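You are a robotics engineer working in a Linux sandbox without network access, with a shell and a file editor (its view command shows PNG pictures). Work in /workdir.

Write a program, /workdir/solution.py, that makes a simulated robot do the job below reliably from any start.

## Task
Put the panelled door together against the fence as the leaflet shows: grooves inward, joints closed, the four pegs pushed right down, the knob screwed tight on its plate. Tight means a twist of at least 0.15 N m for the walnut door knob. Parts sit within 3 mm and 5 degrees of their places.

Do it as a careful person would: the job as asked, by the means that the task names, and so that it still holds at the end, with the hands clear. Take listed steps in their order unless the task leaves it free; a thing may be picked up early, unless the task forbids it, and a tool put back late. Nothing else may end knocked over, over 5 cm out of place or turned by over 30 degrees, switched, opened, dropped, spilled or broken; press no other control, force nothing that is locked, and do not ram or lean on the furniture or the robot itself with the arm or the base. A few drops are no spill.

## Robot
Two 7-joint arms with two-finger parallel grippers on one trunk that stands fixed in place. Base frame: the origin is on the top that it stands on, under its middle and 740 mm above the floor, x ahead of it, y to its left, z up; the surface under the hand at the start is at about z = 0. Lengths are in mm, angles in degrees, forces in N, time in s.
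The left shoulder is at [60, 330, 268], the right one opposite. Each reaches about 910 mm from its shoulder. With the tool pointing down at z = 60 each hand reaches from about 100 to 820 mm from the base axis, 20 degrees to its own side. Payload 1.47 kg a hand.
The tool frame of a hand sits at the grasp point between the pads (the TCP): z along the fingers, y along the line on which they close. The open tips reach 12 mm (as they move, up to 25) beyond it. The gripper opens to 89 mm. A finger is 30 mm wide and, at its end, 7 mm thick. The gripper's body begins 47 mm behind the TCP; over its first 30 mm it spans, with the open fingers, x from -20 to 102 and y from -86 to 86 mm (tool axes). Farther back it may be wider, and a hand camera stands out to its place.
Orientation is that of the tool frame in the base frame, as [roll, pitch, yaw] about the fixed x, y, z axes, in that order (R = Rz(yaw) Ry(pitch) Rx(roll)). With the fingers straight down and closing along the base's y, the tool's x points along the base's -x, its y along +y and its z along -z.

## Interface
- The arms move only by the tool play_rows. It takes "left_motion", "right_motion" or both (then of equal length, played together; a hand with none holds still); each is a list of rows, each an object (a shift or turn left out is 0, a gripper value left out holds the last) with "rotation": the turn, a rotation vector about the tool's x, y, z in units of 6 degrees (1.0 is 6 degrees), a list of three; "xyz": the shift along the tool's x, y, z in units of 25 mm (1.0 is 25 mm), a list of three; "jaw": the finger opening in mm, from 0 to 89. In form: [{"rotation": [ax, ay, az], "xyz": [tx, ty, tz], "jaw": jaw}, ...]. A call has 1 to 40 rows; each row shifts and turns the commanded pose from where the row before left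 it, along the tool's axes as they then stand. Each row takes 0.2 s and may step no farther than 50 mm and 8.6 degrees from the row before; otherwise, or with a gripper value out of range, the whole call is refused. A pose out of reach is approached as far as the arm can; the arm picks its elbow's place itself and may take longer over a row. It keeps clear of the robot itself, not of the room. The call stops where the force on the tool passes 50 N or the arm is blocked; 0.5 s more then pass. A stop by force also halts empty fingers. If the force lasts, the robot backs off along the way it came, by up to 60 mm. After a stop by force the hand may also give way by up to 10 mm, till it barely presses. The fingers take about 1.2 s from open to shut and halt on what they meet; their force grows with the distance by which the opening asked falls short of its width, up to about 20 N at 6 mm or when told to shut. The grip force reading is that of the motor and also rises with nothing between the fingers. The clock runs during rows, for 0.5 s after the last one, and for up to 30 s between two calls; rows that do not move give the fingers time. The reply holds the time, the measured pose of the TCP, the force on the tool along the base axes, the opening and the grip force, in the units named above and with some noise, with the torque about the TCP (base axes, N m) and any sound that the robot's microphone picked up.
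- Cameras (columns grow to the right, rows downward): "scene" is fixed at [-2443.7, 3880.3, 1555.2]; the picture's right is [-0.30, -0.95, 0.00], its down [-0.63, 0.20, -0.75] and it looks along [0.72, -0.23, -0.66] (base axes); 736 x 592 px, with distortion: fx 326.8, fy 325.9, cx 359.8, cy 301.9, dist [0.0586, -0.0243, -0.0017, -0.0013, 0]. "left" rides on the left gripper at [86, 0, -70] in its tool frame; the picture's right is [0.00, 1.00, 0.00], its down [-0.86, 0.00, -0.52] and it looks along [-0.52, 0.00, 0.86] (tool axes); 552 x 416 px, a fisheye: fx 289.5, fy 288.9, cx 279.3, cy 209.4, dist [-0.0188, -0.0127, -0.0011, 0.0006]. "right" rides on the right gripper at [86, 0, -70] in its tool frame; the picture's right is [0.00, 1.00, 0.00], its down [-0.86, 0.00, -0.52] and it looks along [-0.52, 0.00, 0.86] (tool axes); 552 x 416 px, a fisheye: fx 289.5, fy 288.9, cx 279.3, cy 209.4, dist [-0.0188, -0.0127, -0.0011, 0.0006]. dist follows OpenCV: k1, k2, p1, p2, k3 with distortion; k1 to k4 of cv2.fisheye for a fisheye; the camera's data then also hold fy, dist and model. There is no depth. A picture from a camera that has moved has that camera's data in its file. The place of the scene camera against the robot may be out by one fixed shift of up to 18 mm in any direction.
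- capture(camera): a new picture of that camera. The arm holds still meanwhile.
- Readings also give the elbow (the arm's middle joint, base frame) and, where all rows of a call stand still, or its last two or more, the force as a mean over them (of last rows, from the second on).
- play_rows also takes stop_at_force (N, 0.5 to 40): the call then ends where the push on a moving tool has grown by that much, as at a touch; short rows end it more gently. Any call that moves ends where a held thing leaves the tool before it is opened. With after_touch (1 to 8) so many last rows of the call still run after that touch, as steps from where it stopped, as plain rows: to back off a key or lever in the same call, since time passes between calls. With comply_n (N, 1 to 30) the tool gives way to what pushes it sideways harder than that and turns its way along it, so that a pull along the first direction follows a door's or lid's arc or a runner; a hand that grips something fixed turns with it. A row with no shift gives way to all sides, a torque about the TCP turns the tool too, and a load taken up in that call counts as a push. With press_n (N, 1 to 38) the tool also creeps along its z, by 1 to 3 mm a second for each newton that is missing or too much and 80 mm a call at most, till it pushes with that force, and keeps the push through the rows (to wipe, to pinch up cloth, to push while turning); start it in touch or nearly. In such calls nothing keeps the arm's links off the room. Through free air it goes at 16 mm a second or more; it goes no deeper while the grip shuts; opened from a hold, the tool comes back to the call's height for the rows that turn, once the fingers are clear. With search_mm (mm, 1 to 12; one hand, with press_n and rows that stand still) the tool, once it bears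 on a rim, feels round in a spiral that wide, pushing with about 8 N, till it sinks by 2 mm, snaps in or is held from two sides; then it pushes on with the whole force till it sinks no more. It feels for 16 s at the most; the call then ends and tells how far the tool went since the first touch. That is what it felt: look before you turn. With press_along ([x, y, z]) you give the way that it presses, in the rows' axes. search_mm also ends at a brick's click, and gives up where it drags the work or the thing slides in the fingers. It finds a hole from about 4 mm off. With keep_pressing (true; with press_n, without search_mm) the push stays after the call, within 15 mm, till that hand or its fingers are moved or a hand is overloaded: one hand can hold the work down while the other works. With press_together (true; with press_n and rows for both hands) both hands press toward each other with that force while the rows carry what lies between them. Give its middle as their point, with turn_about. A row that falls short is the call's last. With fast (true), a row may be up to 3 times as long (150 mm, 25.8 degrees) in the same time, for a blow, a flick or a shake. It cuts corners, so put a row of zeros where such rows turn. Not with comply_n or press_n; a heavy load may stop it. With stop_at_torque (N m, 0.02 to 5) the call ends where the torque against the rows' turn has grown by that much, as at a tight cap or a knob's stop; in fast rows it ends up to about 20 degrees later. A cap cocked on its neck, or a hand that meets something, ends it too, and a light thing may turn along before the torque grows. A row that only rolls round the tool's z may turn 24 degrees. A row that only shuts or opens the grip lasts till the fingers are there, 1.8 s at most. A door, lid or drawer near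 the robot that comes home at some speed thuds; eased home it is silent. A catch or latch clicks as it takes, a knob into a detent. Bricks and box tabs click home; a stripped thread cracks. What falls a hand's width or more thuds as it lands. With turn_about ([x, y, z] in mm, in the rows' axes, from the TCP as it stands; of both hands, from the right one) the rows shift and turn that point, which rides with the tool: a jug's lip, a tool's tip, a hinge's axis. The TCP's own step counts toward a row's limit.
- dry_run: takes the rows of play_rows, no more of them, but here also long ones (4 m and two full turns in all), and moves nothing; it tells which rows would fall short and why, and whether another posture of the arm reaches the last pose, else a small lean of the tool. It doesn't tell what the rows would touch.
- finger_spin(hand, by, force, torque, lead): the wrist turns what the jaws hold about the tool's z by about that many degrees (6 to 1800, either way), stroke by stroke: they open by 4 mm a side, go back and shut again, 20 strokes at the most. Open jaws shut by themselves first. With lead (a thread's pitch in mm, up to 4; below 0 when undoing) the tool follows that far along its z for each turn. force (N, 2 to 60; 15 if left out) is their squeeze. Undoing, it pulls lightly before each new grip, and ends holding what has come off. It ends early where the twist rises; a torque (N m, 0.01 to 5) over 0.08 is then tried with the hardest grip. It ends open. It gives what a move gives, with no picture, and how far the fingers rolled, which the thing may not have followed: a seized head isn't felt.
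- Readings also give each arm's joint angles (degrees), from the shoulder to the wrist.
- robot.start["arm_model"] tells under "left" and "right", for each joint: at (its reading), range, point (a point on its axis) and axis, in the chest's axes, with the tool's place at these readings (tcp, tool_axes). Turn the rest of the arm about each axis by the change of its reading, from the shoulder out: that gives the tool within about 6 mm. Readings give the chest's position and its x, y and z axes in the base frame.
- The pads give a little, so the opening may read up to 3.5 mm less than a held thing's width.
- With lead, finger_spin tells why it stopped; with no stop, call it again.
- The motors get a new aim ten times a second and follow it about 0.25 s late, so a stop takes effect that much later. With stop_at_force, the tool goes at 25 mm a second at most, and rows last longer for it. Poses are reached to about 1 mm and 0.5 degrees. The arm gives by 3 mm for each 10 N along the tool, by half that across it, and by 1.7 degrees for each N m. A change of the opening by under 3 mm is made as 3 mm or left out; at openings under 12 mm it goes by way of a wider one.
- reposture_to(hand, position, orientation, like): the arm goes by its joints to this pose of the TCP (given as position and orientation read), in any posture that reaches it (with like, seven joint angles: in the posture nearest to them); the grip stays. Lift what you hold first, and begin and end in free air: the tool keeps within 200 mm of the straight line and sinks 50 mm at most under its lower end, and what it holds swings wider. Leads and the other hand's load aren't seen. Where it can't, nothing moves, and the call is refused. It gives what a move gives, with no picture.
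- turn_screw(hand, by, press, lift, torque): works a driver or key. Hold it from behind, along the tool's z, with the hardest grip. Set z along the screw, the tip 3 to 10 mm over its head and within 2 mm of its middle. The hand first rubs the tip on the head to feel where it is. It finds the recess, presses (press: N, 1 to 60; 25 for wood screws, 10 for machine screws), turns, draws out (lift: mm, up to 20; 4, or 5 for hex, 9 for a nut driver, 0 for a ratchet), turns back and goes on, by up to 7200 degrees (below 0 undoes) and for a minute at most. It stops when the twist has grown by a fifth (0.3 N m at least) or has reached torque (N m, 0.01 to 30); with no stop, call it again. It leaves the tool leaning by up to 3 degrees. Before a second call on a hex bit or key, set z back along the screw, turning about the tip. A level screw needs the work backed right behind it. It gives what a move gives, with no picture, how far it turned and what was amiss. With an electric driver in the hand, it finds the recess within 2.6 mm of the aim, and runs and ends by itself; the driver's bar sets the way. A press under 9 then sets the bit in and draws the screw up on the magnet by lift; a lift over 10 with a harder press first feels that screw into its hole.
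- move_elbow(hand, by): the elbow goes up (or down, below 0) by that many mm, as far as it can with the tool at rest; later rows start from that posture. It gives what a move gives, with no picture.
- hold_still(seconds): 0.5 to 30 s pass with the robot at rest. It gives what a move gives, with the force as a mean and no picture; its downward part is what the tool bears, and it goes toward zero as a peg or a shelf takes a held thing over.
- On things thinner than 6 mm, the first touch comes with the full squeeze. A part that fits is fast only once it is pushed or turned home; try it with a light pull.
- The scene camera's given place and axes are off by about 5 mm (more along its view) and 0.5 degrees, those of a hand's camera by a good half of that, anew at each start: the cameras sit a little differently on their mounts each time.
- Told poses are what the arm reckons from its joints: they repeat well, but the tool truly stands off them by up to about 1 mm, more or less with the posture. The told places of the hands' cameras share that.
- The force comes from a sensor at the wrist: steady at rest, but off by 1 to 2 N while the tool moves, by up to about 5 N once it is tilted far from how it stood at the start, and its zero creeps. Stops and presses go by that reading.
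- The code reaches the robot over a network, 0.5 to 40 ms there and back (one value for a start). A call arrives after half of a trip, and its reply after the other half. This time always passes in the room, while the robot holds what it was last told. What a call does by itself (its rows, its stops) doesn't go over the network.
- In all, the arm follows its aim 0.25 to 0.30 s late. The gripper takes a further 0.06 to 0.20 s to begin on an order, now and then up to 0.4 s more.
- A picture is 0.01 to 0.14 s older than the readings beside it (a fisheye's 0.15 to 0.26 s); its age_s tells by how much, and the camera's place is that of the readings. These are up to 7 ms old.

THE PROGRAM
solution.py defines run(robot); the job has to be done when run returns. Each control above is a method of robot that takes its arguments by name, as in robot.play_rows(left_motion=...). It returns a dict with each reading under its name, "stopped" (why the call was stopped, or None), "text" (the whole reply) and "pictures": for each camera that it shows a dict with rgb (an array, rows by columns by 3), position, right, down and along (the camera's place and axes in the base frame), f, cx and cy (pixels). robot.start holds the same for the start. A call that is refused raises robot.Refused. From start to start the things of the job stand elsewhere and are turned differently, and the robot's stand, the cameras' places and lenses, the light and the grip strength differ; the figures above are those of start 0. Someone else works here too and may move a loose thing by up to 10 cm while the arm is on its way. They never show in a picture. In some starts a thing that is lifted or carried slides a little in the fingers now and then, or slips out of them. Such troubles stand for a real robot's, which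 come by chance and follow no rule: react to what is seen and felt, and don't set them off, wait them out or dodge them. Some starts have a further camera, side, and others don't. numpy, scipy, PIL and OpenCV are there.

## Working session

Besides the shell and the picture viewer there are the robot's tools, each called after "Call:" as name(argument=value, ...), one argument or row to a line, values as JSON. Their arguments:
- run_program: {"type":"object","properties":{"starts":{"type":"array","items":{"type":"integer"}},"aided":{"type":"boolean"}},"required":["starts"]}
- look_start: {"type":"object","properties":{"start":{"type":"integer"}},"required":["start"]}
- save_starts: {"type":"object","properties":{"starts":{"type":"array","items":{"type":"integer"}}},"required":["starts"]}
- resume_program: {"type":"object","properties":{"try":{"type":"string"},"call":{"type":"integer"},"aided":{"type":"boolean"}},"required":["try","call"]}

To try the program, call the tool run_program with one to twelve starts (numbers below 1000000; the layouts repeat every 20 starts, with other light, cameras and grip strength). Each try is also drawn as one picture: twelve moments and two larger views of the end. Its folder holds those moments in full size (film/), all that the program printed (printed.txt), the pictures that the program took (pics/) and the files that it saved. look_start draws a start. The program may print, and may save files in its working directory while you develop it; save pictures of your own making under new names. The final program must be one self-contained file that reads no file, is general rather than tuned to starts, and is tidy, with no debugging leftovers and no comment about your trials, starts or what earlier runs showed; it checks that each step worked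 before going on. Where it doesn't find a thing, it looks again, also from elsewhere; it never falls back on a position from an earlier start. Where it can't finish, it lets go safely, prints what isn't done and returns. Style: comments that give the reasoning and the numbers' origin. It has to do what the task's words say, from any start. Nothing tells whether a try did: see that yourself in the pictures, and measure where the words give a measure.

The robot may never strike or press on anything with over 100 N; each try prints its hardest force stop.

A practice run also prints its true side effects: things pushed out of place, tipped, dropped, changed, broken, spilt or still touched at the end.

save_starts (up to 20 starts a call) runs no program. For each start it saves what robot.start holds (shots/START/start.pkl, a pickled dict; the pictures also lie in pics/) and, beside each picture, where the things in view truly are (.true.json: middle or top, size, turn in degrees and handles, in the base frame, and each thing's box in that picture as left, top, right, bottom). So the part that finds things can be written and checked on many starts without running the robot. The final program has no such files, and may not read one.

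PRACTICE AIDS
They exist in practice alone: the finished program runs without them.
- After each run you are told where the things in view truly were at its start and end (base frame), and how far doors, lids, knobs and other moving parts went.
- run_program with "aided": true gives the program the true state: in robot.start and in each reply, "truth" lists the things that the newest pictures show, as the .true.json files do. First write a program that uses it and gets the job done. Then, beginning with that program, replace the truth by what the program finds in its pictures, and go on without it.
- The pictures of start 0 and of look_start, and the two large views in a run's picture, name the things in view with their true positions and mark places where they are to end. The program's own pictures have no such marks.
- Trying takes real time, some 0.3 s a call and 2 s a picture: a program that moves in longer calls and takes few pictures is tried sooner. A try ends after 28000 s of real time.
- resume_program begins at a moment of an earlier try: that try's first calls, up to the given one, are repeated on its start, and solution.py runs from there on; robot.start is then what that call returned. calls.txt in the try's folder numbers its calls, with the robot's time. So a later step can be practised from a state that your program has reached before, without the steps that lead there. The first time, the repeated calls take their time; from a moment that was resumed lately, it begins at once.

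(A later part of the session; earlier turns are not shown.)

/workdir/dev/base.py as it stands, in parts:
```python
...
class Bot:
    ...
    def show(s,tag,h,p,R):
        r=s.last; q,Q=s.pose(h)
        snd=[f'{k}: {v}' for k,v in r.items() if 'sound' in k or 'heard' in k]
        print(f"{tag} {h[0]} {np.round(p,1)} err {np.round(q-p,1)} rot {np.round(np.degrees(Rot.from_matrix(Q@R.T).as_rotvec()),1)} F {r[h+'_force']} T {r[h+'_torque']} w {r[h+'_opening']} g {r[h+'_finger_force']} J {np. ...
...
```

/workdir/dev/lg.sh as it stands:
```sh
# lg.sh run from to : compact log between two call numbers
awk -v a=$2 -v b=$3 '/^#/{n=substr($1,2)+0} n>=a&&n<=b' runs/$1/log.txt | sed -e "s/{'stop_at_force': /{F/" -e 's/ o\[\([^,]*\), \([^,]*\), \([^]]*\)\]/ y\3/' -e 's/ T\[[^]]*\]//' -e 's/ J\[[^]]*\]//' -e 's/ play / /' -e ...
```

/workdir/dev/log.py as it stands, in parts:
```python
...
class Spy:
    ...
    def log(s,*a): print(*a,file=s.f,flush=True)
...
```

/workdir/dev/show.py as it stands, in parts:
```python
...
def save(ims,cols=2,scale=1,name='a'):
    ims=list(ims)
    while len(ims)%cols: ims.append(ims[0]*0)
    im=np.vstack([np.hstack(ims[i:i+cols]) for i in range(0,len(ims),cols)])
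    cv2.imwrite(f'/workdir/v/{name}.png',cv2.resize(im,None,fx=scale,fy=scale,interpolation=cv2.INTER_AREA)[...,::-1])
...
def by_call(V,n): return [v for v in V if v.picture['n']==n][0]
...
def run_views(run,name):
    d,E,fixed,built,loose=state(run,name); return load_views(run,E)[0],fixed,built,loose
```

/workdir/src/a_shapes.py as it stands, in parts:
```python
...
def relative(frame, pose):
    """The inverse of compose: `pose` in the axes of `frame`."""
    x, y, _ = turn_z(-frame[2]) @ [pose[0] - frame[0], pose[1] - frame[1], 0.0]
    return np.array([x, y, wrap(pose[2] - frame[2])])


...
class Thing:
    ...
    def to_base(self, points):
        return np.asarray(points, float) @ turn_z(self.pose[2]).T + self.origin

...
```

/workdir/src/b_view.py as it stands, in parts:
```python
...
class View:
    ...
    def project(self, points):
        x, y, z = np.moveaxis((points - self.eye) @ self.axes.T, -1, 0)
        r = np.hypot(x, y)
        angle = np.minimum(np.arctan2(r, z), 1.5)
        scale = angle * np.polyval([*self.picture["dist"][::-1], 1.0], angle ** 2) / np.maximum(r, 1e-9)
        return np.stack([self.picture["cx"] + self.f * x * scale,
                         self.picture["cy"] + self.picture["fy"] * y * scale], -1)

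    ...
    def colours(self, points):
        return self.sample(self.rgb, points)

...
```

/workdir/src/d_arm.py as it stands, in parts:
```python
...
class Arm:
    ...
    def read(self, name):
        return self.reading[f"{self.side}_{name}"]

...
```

View /workdir/v/a.png

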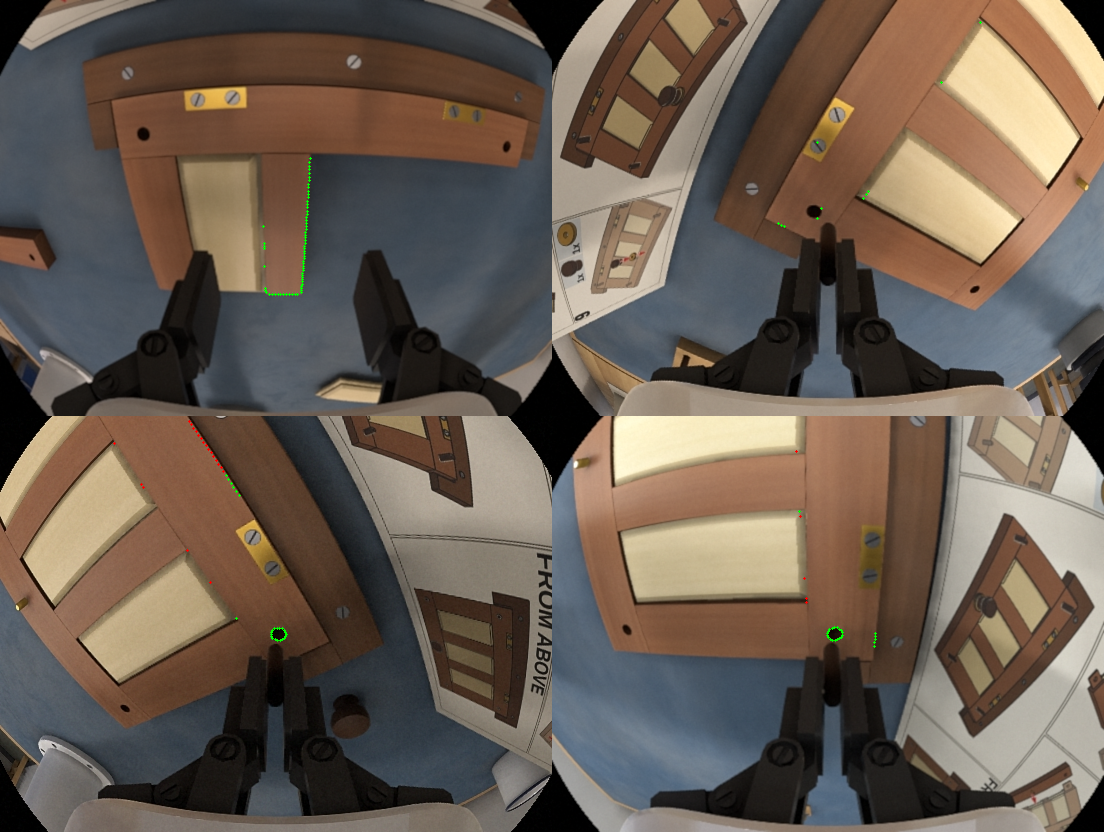

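```bash
cd /workdir; for s in 23 26 42 49 51; do echo "== $s"; awk '/^> plate/{p=1} p' runs/018_start$s/log.txt | grep -v "^> measure\|capture" | sed "s/ J\[[^]]*\]//; s/ e\[[^]]*\]//; s/'stop_at_force'/F/; s/, /,/g; s/'by': 1800,'lead': 1.0,'torque': 0.22//" | awk '/^> knob/{k=1} k&&(/fing/||/^</||/RETRY/||/F: 4/)' | head -12 | cut -c1-330; done;  for s in 23 26 33 37 42 48 49 51; do echo -n "$s pecks: "; awk '/^> thread/{printf " |"} /4.0\}/{printf ($0~/stopped/?"x":"o")}' runs/018_start$s/log.txt; echo; done
```

```text
== 23
< knob[ 422.5 -478.4    7.1]
< knob stile[ 326.6 -207.6  269.9]
#500 play r {F: 4.0} t954.8 p[323.5,-208.0,63.1] o[179.7,0.1,0.0] F[-0.3,0.2,0.6] T[-0.04,0.02,-0.02] w27.2 g25.1 stopped in row 7 (right hand): the force on the tool changed by as much as was asked; the commanded pose now lies on the row's line,as far along as t {'stopped in row 7 (right hand)': "the force on the tool changed b
#501 fing r {} t1020.2 p[323.9,-208.0,61.5] o[179.8,0.0,-170.4] F[-0.4,0.4,0.1] T[-0.08,-0.05,-0.01] w40.0 g0.0  {'fingers rolled': 1070.0,'strokes': 7}
#502 fing r {} t1082.0 p[323.4,-207.8,60.6] o[179.1,-0.2,-170.4] F[0.0,0.5,0.1] T[-0.1,0.0,-0.01] w41.2 g0.1  {'fingers rolled': 900.0,'strokes': 6}
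#503 fing r {} t1104.9 p[323.3,-207.3,60.5] o[-179.5,-0.2,38.3] F[0.1,0.2,0.0] T[-0.05,0.02,-0.01] w41.2 g0.0 the twist at the wrist rose to the torque asked for {'fingers rolled': 27.0,'strokes': 2}
< knob[ 321.7 -207.     0. ]
RETRY the knob is not tight build>step>knob
< knob[ 323.3 -206.9    0. ]
RETRY the knob stile is not where it was build>step>knob>hold_over>measure
< knob[ 324.  -207.7    0. ]
RETRY the knob stile is not where it was build>step>knob>hold_over>measure
== 26
< knob[ 265.3 -361.5    4.3]
< knob[ 342.7 -339.7   -0. ]
< knob[ 341.9 -339.7   -0. ]
< knob stile[ 329.1 -159.3  -90.1]
#459 play r {F: 4.0} t855.1 p[326.8,-159.4,63.4] o[-179.7,-0.1,29.8] F[-0.9,-1.3,0.5] T[0.2,-0.07,0.0] w26.9 g26.7 stopped in row 6 (right hand): the force on the tool changed by as much as was asked; the commanded pose now lies on the row's line,as far along as t {'stopped in row 6 (right hand)': "the force on the tool changed 
#460 fing r {} t919.7 p[325.3,-159.1,61.0] o[179.9,-0.6,-170.3] F[-0.1,-0.8,0.0] T[0.12,-0.01,0.0] w40.9 g0.0  {'fingers rolled': 1100.0,'strokes': 7}
#461 fing r {} t989.8 p[324.7,-159.9,60.1] o[179.1,-0.3,-110.4] F[-0.3,-0.7,0.1] T[0.11,-0.04,-0.01] w41.3 g0.0 the twist at the wrist rose to the torque asked for {'fingers rolled': 850.0,'strokes': 7}
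< knob[ 324.3 -159.1   29.8]
RETRY the knob is not tight build>step>knob
RETRY no clear way for the hand build>survey>overview>view_from>rise>travel
RETRY no clear way for the hand build>survey>overview>view_from>rise>travel
RETRY no clear way for the hand build>survey>overview>view_from>rise>travel
== 42
< knob[ 474.8 -374.6   -0. ]
< knob stile[ 327.6 -111.8  -90.2]
#407 play r {F: 4.0} t758.1 p[324.4,-111.7,62.9] o[-179.7,-0.1,0.1] F[0.2,-0.6,0.3] T[0.13,0.08,0.0] w27.3 g27.6 stopped in row 7 (right hand): the force on the tool changed by as much as was asked; the commanded pose now lies on the row's line,as far along as t {'stopped in row 7 (right hand)': "the force on the tool changed by
#408 fing r {} t820.8 p[323.7,-111.5,58.7] o[179.9,-0.2,-120.1] F[0.3,-0.2,0.3] T[0.05,0.06,0.0] w40.7 g0.0  {'fingers rolled': 1020.0,'strokes': 7}
#409 fing r {} t882.7 p[324.5,-110.3,56.8] o[179.6,0.3,-120.5] F[0.4,0.0,0.0] T[0.01,0.08,-0.01] w40.7 g0.0  {'fingers rolled': 900.0,'strokes': 6}
#410 fing r {} t906.1 p[324.6,-110.7,56.4] o[-179.8,0.2,-29.7] F[0.6,-0.1,0.1] T[0.04,0.1,-0.01] w40.7 g0.1 the twist at the wrist rose to the torque asked for {'fingers rolled': 63.0,'strokes': 3}
< knob[ 321.2 -109.3   30.1]
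< knob stile[ 324.  -109.7  -89.3]
< knob stile[ 327.5 -109.8  -90.1]
== 49
< knob[ 425.1 -361.9   -0. ]
< knob stile[ 277.8 -163.   270. ]
#510 play r {F: 4.0} t930.1 p[275.2,-162.9,63.0] o[-179.9,0.1,-30.0] F[-0.6,-0.7,0.6] T[0.12,0.0,0.01] w27.6 g27.9 stopped in row 6 (right hand): the force on the tool changed by as much as was asked; the commanded pose now lies on the row's line,as far along as t {'stopped in row 6 (right hand)': "the force on the tool changed 
#511 fing r {} t993.1 p[275.1,-163.1,59.6] o[179.8,0.0,-150.2] F[0.1,-1.0,0.1] T[0.15,0.02,0.0] w41.2 g0.0  {'fingers rolled': 1020.0,'strokes': 7}
#512 fing r {} t1054.4 p[273.7,-163.6,57.1] o[-179.5,0.1,-150.6] F[0.4,-0.7,0.1] T[0.12,0.06,0.0] w41.2 g0.0  {'fingers rolled': 900.0,'strokes': 6}
#513 fing r {} t1077.8 p[274.5,-163.9,56.9] o[-179.9,-0.2,-68.9] F[0.2,-0.6,-0.1] T[0.1,0.03,-0.01] w40.9 g0.1 the twist at the wrist rose to the torque asked for {'fingers rolled': 86.0,'strokes': 3}
< knob[ 273.3 -161.    30. ]
< knob stile[ 276.  -161.5  270.9]
< knob stile[ 277.9 -161.2  270. ]
== 51
< knob[ 524.5 -448.5    1.7]
< knob stile[ 327.9 -108.5  -90. ]
#427 play r {F: 4.0} t798.0 p[324.2,-109.1,62.9] o[180.0,-0.1,30.0] F[-0.2,0.4,0.5] T[-0.13,-0.03,-0.01] w27.6 g28.0 stopped in row 6 (right hand): the force on the tool changed by as much as was asked; the commanded pose now lies on the row's line,as far along as t {'stopped in row 6 (right hand)': "the force on the tool change
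#428 fing r {} t862.3 p[324.1,-110.0,60.5] o[179.9,-0.4,-120.2] F[0.2,0.1,0.0] T[-0.02,0.03,0.0] w41.1 g0.0  {'fingers rolled': 1050.0,'strokes': 7}
#429 fing r {} t924.7 p[324.1,-110.9,58.1] o[179.2,-0.4,-120.8] F[0.5,0.4,0.0] T[-0.05,0.06,0.0] w40.8 g0.1  {'fingers rolled': 900.0,'strokes': 6}
#430 fing r {} t948.0 p[323.8,-111.4,58.3] o[-179.7,0.3,63.1] F[0.3,0.4,0.0] T[-0.06,0.04,-0.01] w40.8 g0.0 the twist at the wrist rose to the torque asked for {'fingers rolled': 40.0,'strokes': 2}
< knob[ 323.4 -112.1   30. ]
< knob stile[ 325.9 -111.2  -89.2]
< knob stile[ 327.6 -111.1  -90. ]
23 pecks:  |o |o |o |o |xox
26 pecks:  |o |o |o |xo |xxxox
33 pecks:  |o
37 pecks:  |o
42 pecks:  |o |o |o |o |ox
48 pecks:  |o
49 pecks:  |o |o |o |o |ox
51 pecks:  |o |o |o |o |ox
```

```bash
cd /workdir; cat > /tmp/a.py <<'E'
exec(open('/workdir/dev/offline.py').read())
import re
for s in (21,23,26,33,37,42,44,48,49,51):
    L=open(f'runs/018_start{s}/log.txt').read().split('\n'); out=[]
    for i,l in enumerate(L):
        if l.startswith('> lay'):
            for j in range(i+1,i+16):
                if L[j].startswith('RETRY') or L[j].startswith('> let_go'): out.append('X'); break
                if L[j].startswith('> measure'):
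                    g=lambda t:np.array([float(x) for x in re.search(r'\[(.*?)\]',t)[1].split()])
                    if L[j+2].startswith('<'):
                        d=relative(g(L[j]),g(L[j+2])); z=[re.search(r'p\[.*?, .*?, (.*?)\]',x)[1] for x in L[i:j] if "10.0}" in x and 'stopped' in x]
                        out.append(f"{l.split()[2][0]}{d[0]:.1f}"+(f"/{d[1]:.1f}" if abs(d[1])>1 else '')+(f'z{z[0]}' if z else ''))
                    break
    print(s,' '.join(out))
E
python3 /tmp/a.py; W=140 bash dev/lg.sh 018_start44 236 315 x | grep -v "^< \|cap \|^> seize\|^> inspect" | sed 's/end rail.*\.\. //; s/stopped in row.*/STOP/' | head -70
```

```text
21 k-0.8 n0.1 h1.1 e-0.2 p-1.6 n-0.2
23 n-0.7z28.8 h-0.7 e-1.3/-1.0 X p-0.2 n0.0 p-1.5z25.0 n-0.4 p0.9/-1.2 e-0.5/1.3 e0.3 k0.1 p-1.5/1.2 p-0.6 k9.2
26 n-0.3 h-0.5 e0.4 n0.6 p1.2 n0.3 p0.3 n-0.3 p-1.6 e0.1 k-1.5 k0.2
33 n-0.7 h0.1 e0.0 p0.8 n0.0 p0.5 n0.6 p0.2 e-0.6 k-0.4 k0.2 p0.2 p-0.2 p0.1 p-0.8 p0.2 p0.1 p-0.0 p0.0 p-0.2 p-0.1 p-0.1 p0.2 p0.0
37 e0.1 n-2.0 p-1.7/-2.4 h0.5 e-0.5 p-1.4/-1.2 n-0.1 p4.8z27.1 n-0.2 n0.0 p-0.4 e0.5/1.5 k-1.5
42 e0.2 n0.3 h0.4 e1.0 n0.4z28.2 p-0.2 n-0.7 p0.2 n-0.2 p-0.4 e0.7 k1.4
44 n-0.5 k0.1z35.2 h0.9 e-1.0 p-1.2 n-0.9/-1.1 p-1.0z24.8 n-0.5 p0.2z27.2 e1.3 e-0.1 X k-1.8/1.1 p-0.6 p-1.3 p-0.1 p-0.9 p-0.1
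48 X h-0.3 e0.0 p1.5 n-1.0 X p-0.4 n-0.6 p0.2 e-1.3 k2.3
49 h-0.6 e0.4 n-0.5 p-1.0 n0.4 p0.3z24.7 n0.6 p0.4 e0.1 k1.2 p-0.4 p-0.4 p-0.2
51 n-0.1 n-0.3 h-0.2 e-0.8 p0.3/-1.4z27.5 n-0.4 p-1.4 n-0.6 p0.5 e0.4/1.2 k-0.7
#236 r t460.9 p[398.5,-305.8,70.6] y0.0 F[-0.4,-0.2,-0.2] w61.9 g0.0 
> push [ 398.79 -332.57 90. ] 24.07405116928456 10 50
#237 r t464.5 p[398.3,-352.5,72.7] y89.7 F[-0.4,-0.5,0.1] w49.9 g0.1 
#238 r {F8.0} t467.0 p[398.2,-352.7,25.5] y89.7 F[-0.5,-0.4,-0.3] w49.9 g0.1 
#239 r {F10.0} t471.9 p[398.4,-323.0,26.0] y89.7 F[-1.0,-0.6,-0.6] w49.9 g0.1 
#240 r t473.8 p[397.7,-352.0,72.7] y90.2 F[-0.5,-0.6,-0.4] w49.9 g0.0 
#241 r t477.5 p[419.5,-280.7,94.8] y-0.2 F[-0.1,-0.4,-0.1] w60.0 g0.0 
 off 6 [ 0.41 1.5 -0.38]
=== state 7 after call 242
> fit 7
> find_groove end rail[661.7 207.5 54.8]
#243 r t481.2 p[517.6,169.7,71.2] y84.7 F[-0.7,-0.3,-0.4] w88.8 g0.1 
> bring end rail[660.9 208. 235.1] ..
> take end rail[660.9 208. 235.1] G(left,18.0,180)
#245 r t485.8 p[388.0,-241.7,320.2] y15.0 F[-0.8,-0.4,-0.3] w88.8 g0.0 
#246 r t487.7 p[388.8,-417.8,430.5] y-15.0 F[-0.6,-0.5,-0.3] w88.8 g0.0 
#247 l t489.6 p[387.9,241.4,319.8] y-15.2 F[-0.2,0.1,-0.4] w61.9 g0.0 
#248 l t494.8 p[650.9,192.9,74.7] y-125.0 F[-0.2,-0.1,-0.5] w46.1 g0.1 
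#250 l {F8.0} t497.5 p[650.8,193.1,27.4] y-124.9 F[-0.3,-0.2,-0.4] w46.1 g0.1 
#251 l t498.8 p[650.8,193.2,27.4] y-124.9 F[-0.3,-0.2,0.0] w36.0 g27.2 
#252 l t499.7 p[650.6,193.1,59.7] y-124.9 F[-0.4,-0.2,-1.0] w36.0 g26.8 
> lay end rail[ 661.3 208.5 -124.9] G(left,18.6,180) end rail[429.4 0.7 -0. ]
#253 l t504.9 p[448.0,1.3,58.7] y-0.1 F[0.0,-0.1,-0.8] w36.0 g26.6 
#254 l {F10.0} t506.8 p[448.1,1.3,27.5] y-0.1 F[0.0,-0.2,-0.6] w36.0 g26.3 
#255 l t507.9 p[448.0,1.4,27.4] y-0.1 F[-0.1,-0.2,-0.5] w47.3 g0.0 
#256 l t509.3 p[448.3,1.7,74.0] y-0.1 F[-0.2,-0.2,-0.6] w47.3 g0.0 
> take end rail[430.8 2. -0.6] G(right,-18.0,180)
#258 l t512.9 p[387.3,242.4,319.7] y-15.0 F[0.0,-0.4,-0.7] w47.3 g0.2 
#259 l t514.8 p[388.0,417.9,429.6] y15.0 F[0.1,-0.3,-0.5] w47.3 g0.0 
#260 r t516.7 p[388.1,-242.1,318.9] y14.8 F[-1.1,-0.5,-0.1] w88.8 g0.0 
#261 r t520.3 p[412.5,1.8,74.5] y-0.4 F[-0.8,-0.7,-0.3] w45.6 g0.1 
#263 r {F8.0} t523.0 p[410.7,0.6,27.0] y-0.4 F[-0.3,-0.1,0.0] w45.6 g0.0 
#264 r t524.2 p[410.8,0.7,27.9] y0.0 F[-0.9,-0.9,0.1] w36.0 g27.1 
#265 r t525.1 p[410.9,0.3,59.5] y-0.1 F[-0.8,-0.7,-1.0] w36.0 g27.2 
> lay end rail[429.5 0.4 -0.2] G(right,-18.5,180) end rail[ 364.5 -344.2 -0. ]
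#266 r t527.2 p[354.3,-301.2,59.9] y0.0 F[-0.7,-0.3,-1.0] w36.0 g26.9 
#267 r t528.7 p[346.3,-344.1,60.2] y0.0 F[-0.9,-0.2,-0.8] w36.0 g27.1 
#268 r {F10.0} t530.6 p[346.4,-344.2,28.3] y0.0 F[-2.4,-0.5,4.0] w36.0 g27.0 
#269 r t532.1 p[346.4,-344.2,28.3] y0.0 F[-0.9,-0.4,-0.1] w48.0 g0.0 
#270 r t533.5 p[346.2,-344.2,73.5] y0.0 F[-1.0,-0.5,-0.1] w48.0 g0.1 
#272 r t535.1 p[389.4,-343.1,95.3] y0.0 F[-0.9,-0.6,0.1] w60.0 g0.1 
 off 7 [-33.18 -21.06 -0.16]
> enter 7 end rail[ 364.1 -343.2 -0.2] G(right,-79.5,180) ..
#274 r t537.2 p[287.1,-342.9,74.5] y0.0 F[-1.0,-0.4,-0.1] w30.7 g0.0 
#275 r {F8.0} t539.9 p[287.2,-342.8,29.6] y0.0 F[-0.9,-0.6,-0.2] w30.7 g0.1 
#276 r t541.2 p[287.2,-342.7,29.7] y0.0 F[-1.0,-0.5,-0.3] w24.0 g26.8 
> glide 7 -30 -10.532124005467509 10
#277 r {F10.0} t543.4 p[290.0,-332.2,29.5] y0.0 F[-0.4,-0.4,-0.3] w24.0 g27.4 
> glide 7 -30 0.0 10
#278 r {F10.0} t545.5 p[290.1,-322.5,29.7] y0.0 F[-1.2,-0.3,0.0] w24.0 g27.4 
> glide 7 4 0.0 8
#279 r {F8.0} t547.3 p[296.7,-322.6,29.8] y0.0 F[-2.0,-0.7,0.4] w24.0 g26.6 STOP
> glide 7 -30 1.0 10
#280 r {F10.0} t549.0 p[290.7,-320.8,29.6] y0.0 F[0.4,-0.6,2.7] w24.0 g27.0 
> glide 7 4 1.0 8
#281 r {F8.0} t553.3 p[322.2,-320.9,29.6] y0.1 F[-1.0,-0.7,1.0] w24.0 g27.2 STOP
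#282 r t554.7 p[322.2,-320.8,29.6] y0.1 F[-1.0,-0.6,-0.2] w28.3 g0.0 
#283 r t556.0 p[321.6,-320.7,74.9] y0.1 F[-0.6,-0.5,-0.3] w28.3 g0.1 
#284 r t558.1 p[420.1,-320.7,95.0] y0.1 F[-1.0,-0.3,-0.2] w59.5 g0.0 
 off 7 [ 2.3 1.38 -0.45]
> enter 7 end rail[ 399.5 -320.1 -0.5] G(right,-79.5,180) ..
#286 r t560.1 p[322.7,-319.5,74.8] y-0.3 F[-0.5,-0.5,-0.5] w30.5 g0.1 
#287 r {F8.0} t562.9 p[322.3,-319.6,29.4] y-0.3 F[-0.7,-0.1,-0.3] w30.5 g0.2 
#288 r t564.0 p[322.2,-319.5,29.3] y-0.3 F[-1.0,0.0,-0.1] w24.0 g27.3 
> glide 7 4 0.0 8
#289 r {F8.0} t565.3 p[322.6,-320.9,29.0] y0.0 F[-4.1,0.8,1.6] w24.0 g26.7 
#290 r t566.6 p[322.6,-321.0,29.0] y0.0 F[-0.7,-0.5,-0.4] w28.3 g0.0 
#291 r t567.9 p[323.2,-320.9,74.8] y0.0 F[-1.2,-0.3,-0.4] w28.3 g0.1 
#292 r t570.0 p[419.8,-321.8,94.4] y0.0 F[-0.7,0.0,-0.3] w59.5 g0.0 
 off 7 [ 1.43 1.39 -0.3 ]
```

```bash
cd /workdir; cat > /tmp/a.py <<'E'
exec(open('/workdir/dev/show.py').read())
import re
ims=[]
for s in (23,26,42,49,51):
    run=f'runs/018_start{s}'; V,fixed,built,loose=run_views(run,'13')
    L=open(run+'/log.txt').read().split('\n'); i0=[i for i,l in enumerate(L) if l.startswith('> plate')][0]
    ns=[int(L[i+1].split()[0][1:]) for i,l in enumerate(L) if i>i0 and l.startswith('> measure') and 'knob stile' in l][:2]
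    row=[]
    for n in ns:
        v=by_call(V,n); c=v.project(built[8].to_base([0,-3,24]))
        im=cv2.getRectSubPix(v.picture['rgb'],(70,100),(float(c[0]),float(c[1])+18)); row.append(cv2.resize(im,None,fx=3,fy=3,interpolation=cv2.INTER_CUBIC))
        if n==ns[0]: print(s,[v.colours(built[8].to_base([p])).round()[0].tolist() for p in ([0,-3,28.7],[0,-3,23],[12,-3,18])])
    ims.append(np.vstack(row))
save(ims,5)
E
python3 /tmp/a.py 2>&1 | grep -v Warn
```

```text
23 [[206.0, 200.0, 170.0], [110.0, 81.0, 29.0], [99.0, 73.0, 57.0]]
26 [[175.0, 158.0, 88.0], [104.0, 78.0, 29.0], [83.0, 62.0, 47.0]]
42 [[107.0, 94.0, 52.0], [82.0, 61.0, 20.0], [94.0, 72.0, 58.0]]
49 [[275.0, 277.0, 201.0], [104.0, 80.0, 27.0], [110.0, 86.0, 66.0]]
51 [[207.0, 196.0, 145.0], [111.0, 83.0, 29.0], [116.0, 85.0, 65.0]]
```

View /workdir/v/a.png

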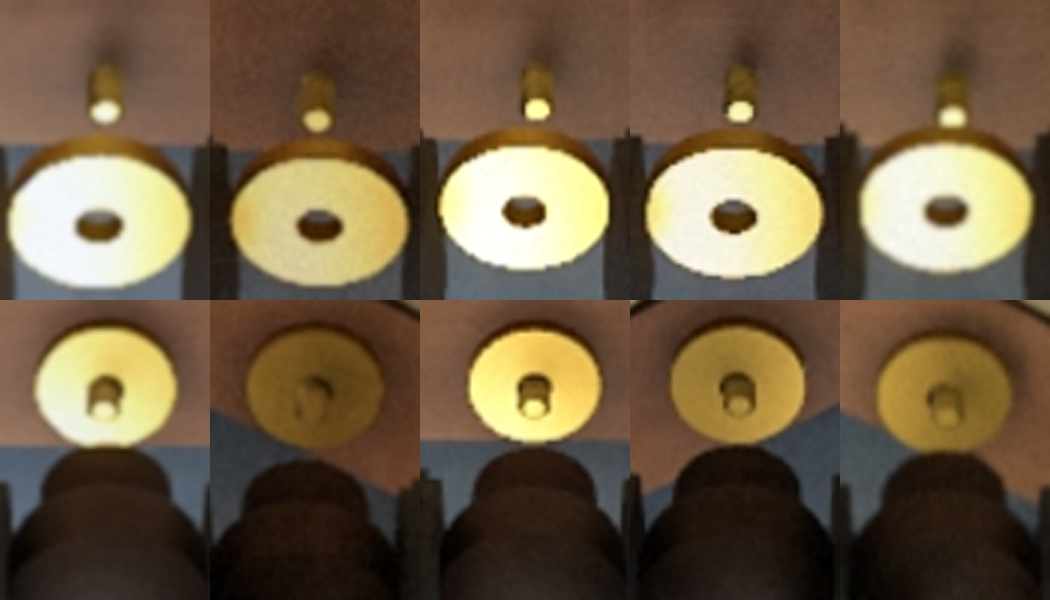

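```bash
cd /workdir; ls; ls dev src runs | head -100; wc -l src/*
```

```text
dev
pics
plot_layouts.py
runs
shots
solution.py
src
start0
v
dev:
base.py
cam.py
dry.py
dry.sh
e1.py
e2.py
e3.py
e4.py
e5.py
e6.py
ed.py
fit0.py
harness.py
kin.py
lg.sh
log.py
m1.py
mk.py
offline.py
show.py
t.py

runs:
002_start2
003_start0
004_start0
005_start0
006_start0
007_start0
007_start17
007_start3
007_start6
008_start0
009_start0
010_start0
011_start0
012_start0
013_start0
014_start0
015_start21
015_start23
015_start26
015_start33
015_start35
015_start37
016_start33
017_start37
018_start21
018_start23
018_start26
018_start33
018_start37
018_start42
018_start44
018_start48
018_start49
018_start51

src:
a_shapes.py
b_view.py
c_table.py
d_arm.py
e_bench.py
f_handling.py
g_door.py
  267 src/a_shapes.py
  182 src/b_view.py
  132 src/c_table.py
  125 src/d_arm.py
  254 src/e_bench.py
  248 src/f_handling.py
  364 src/g_door.py
 1572 total
```

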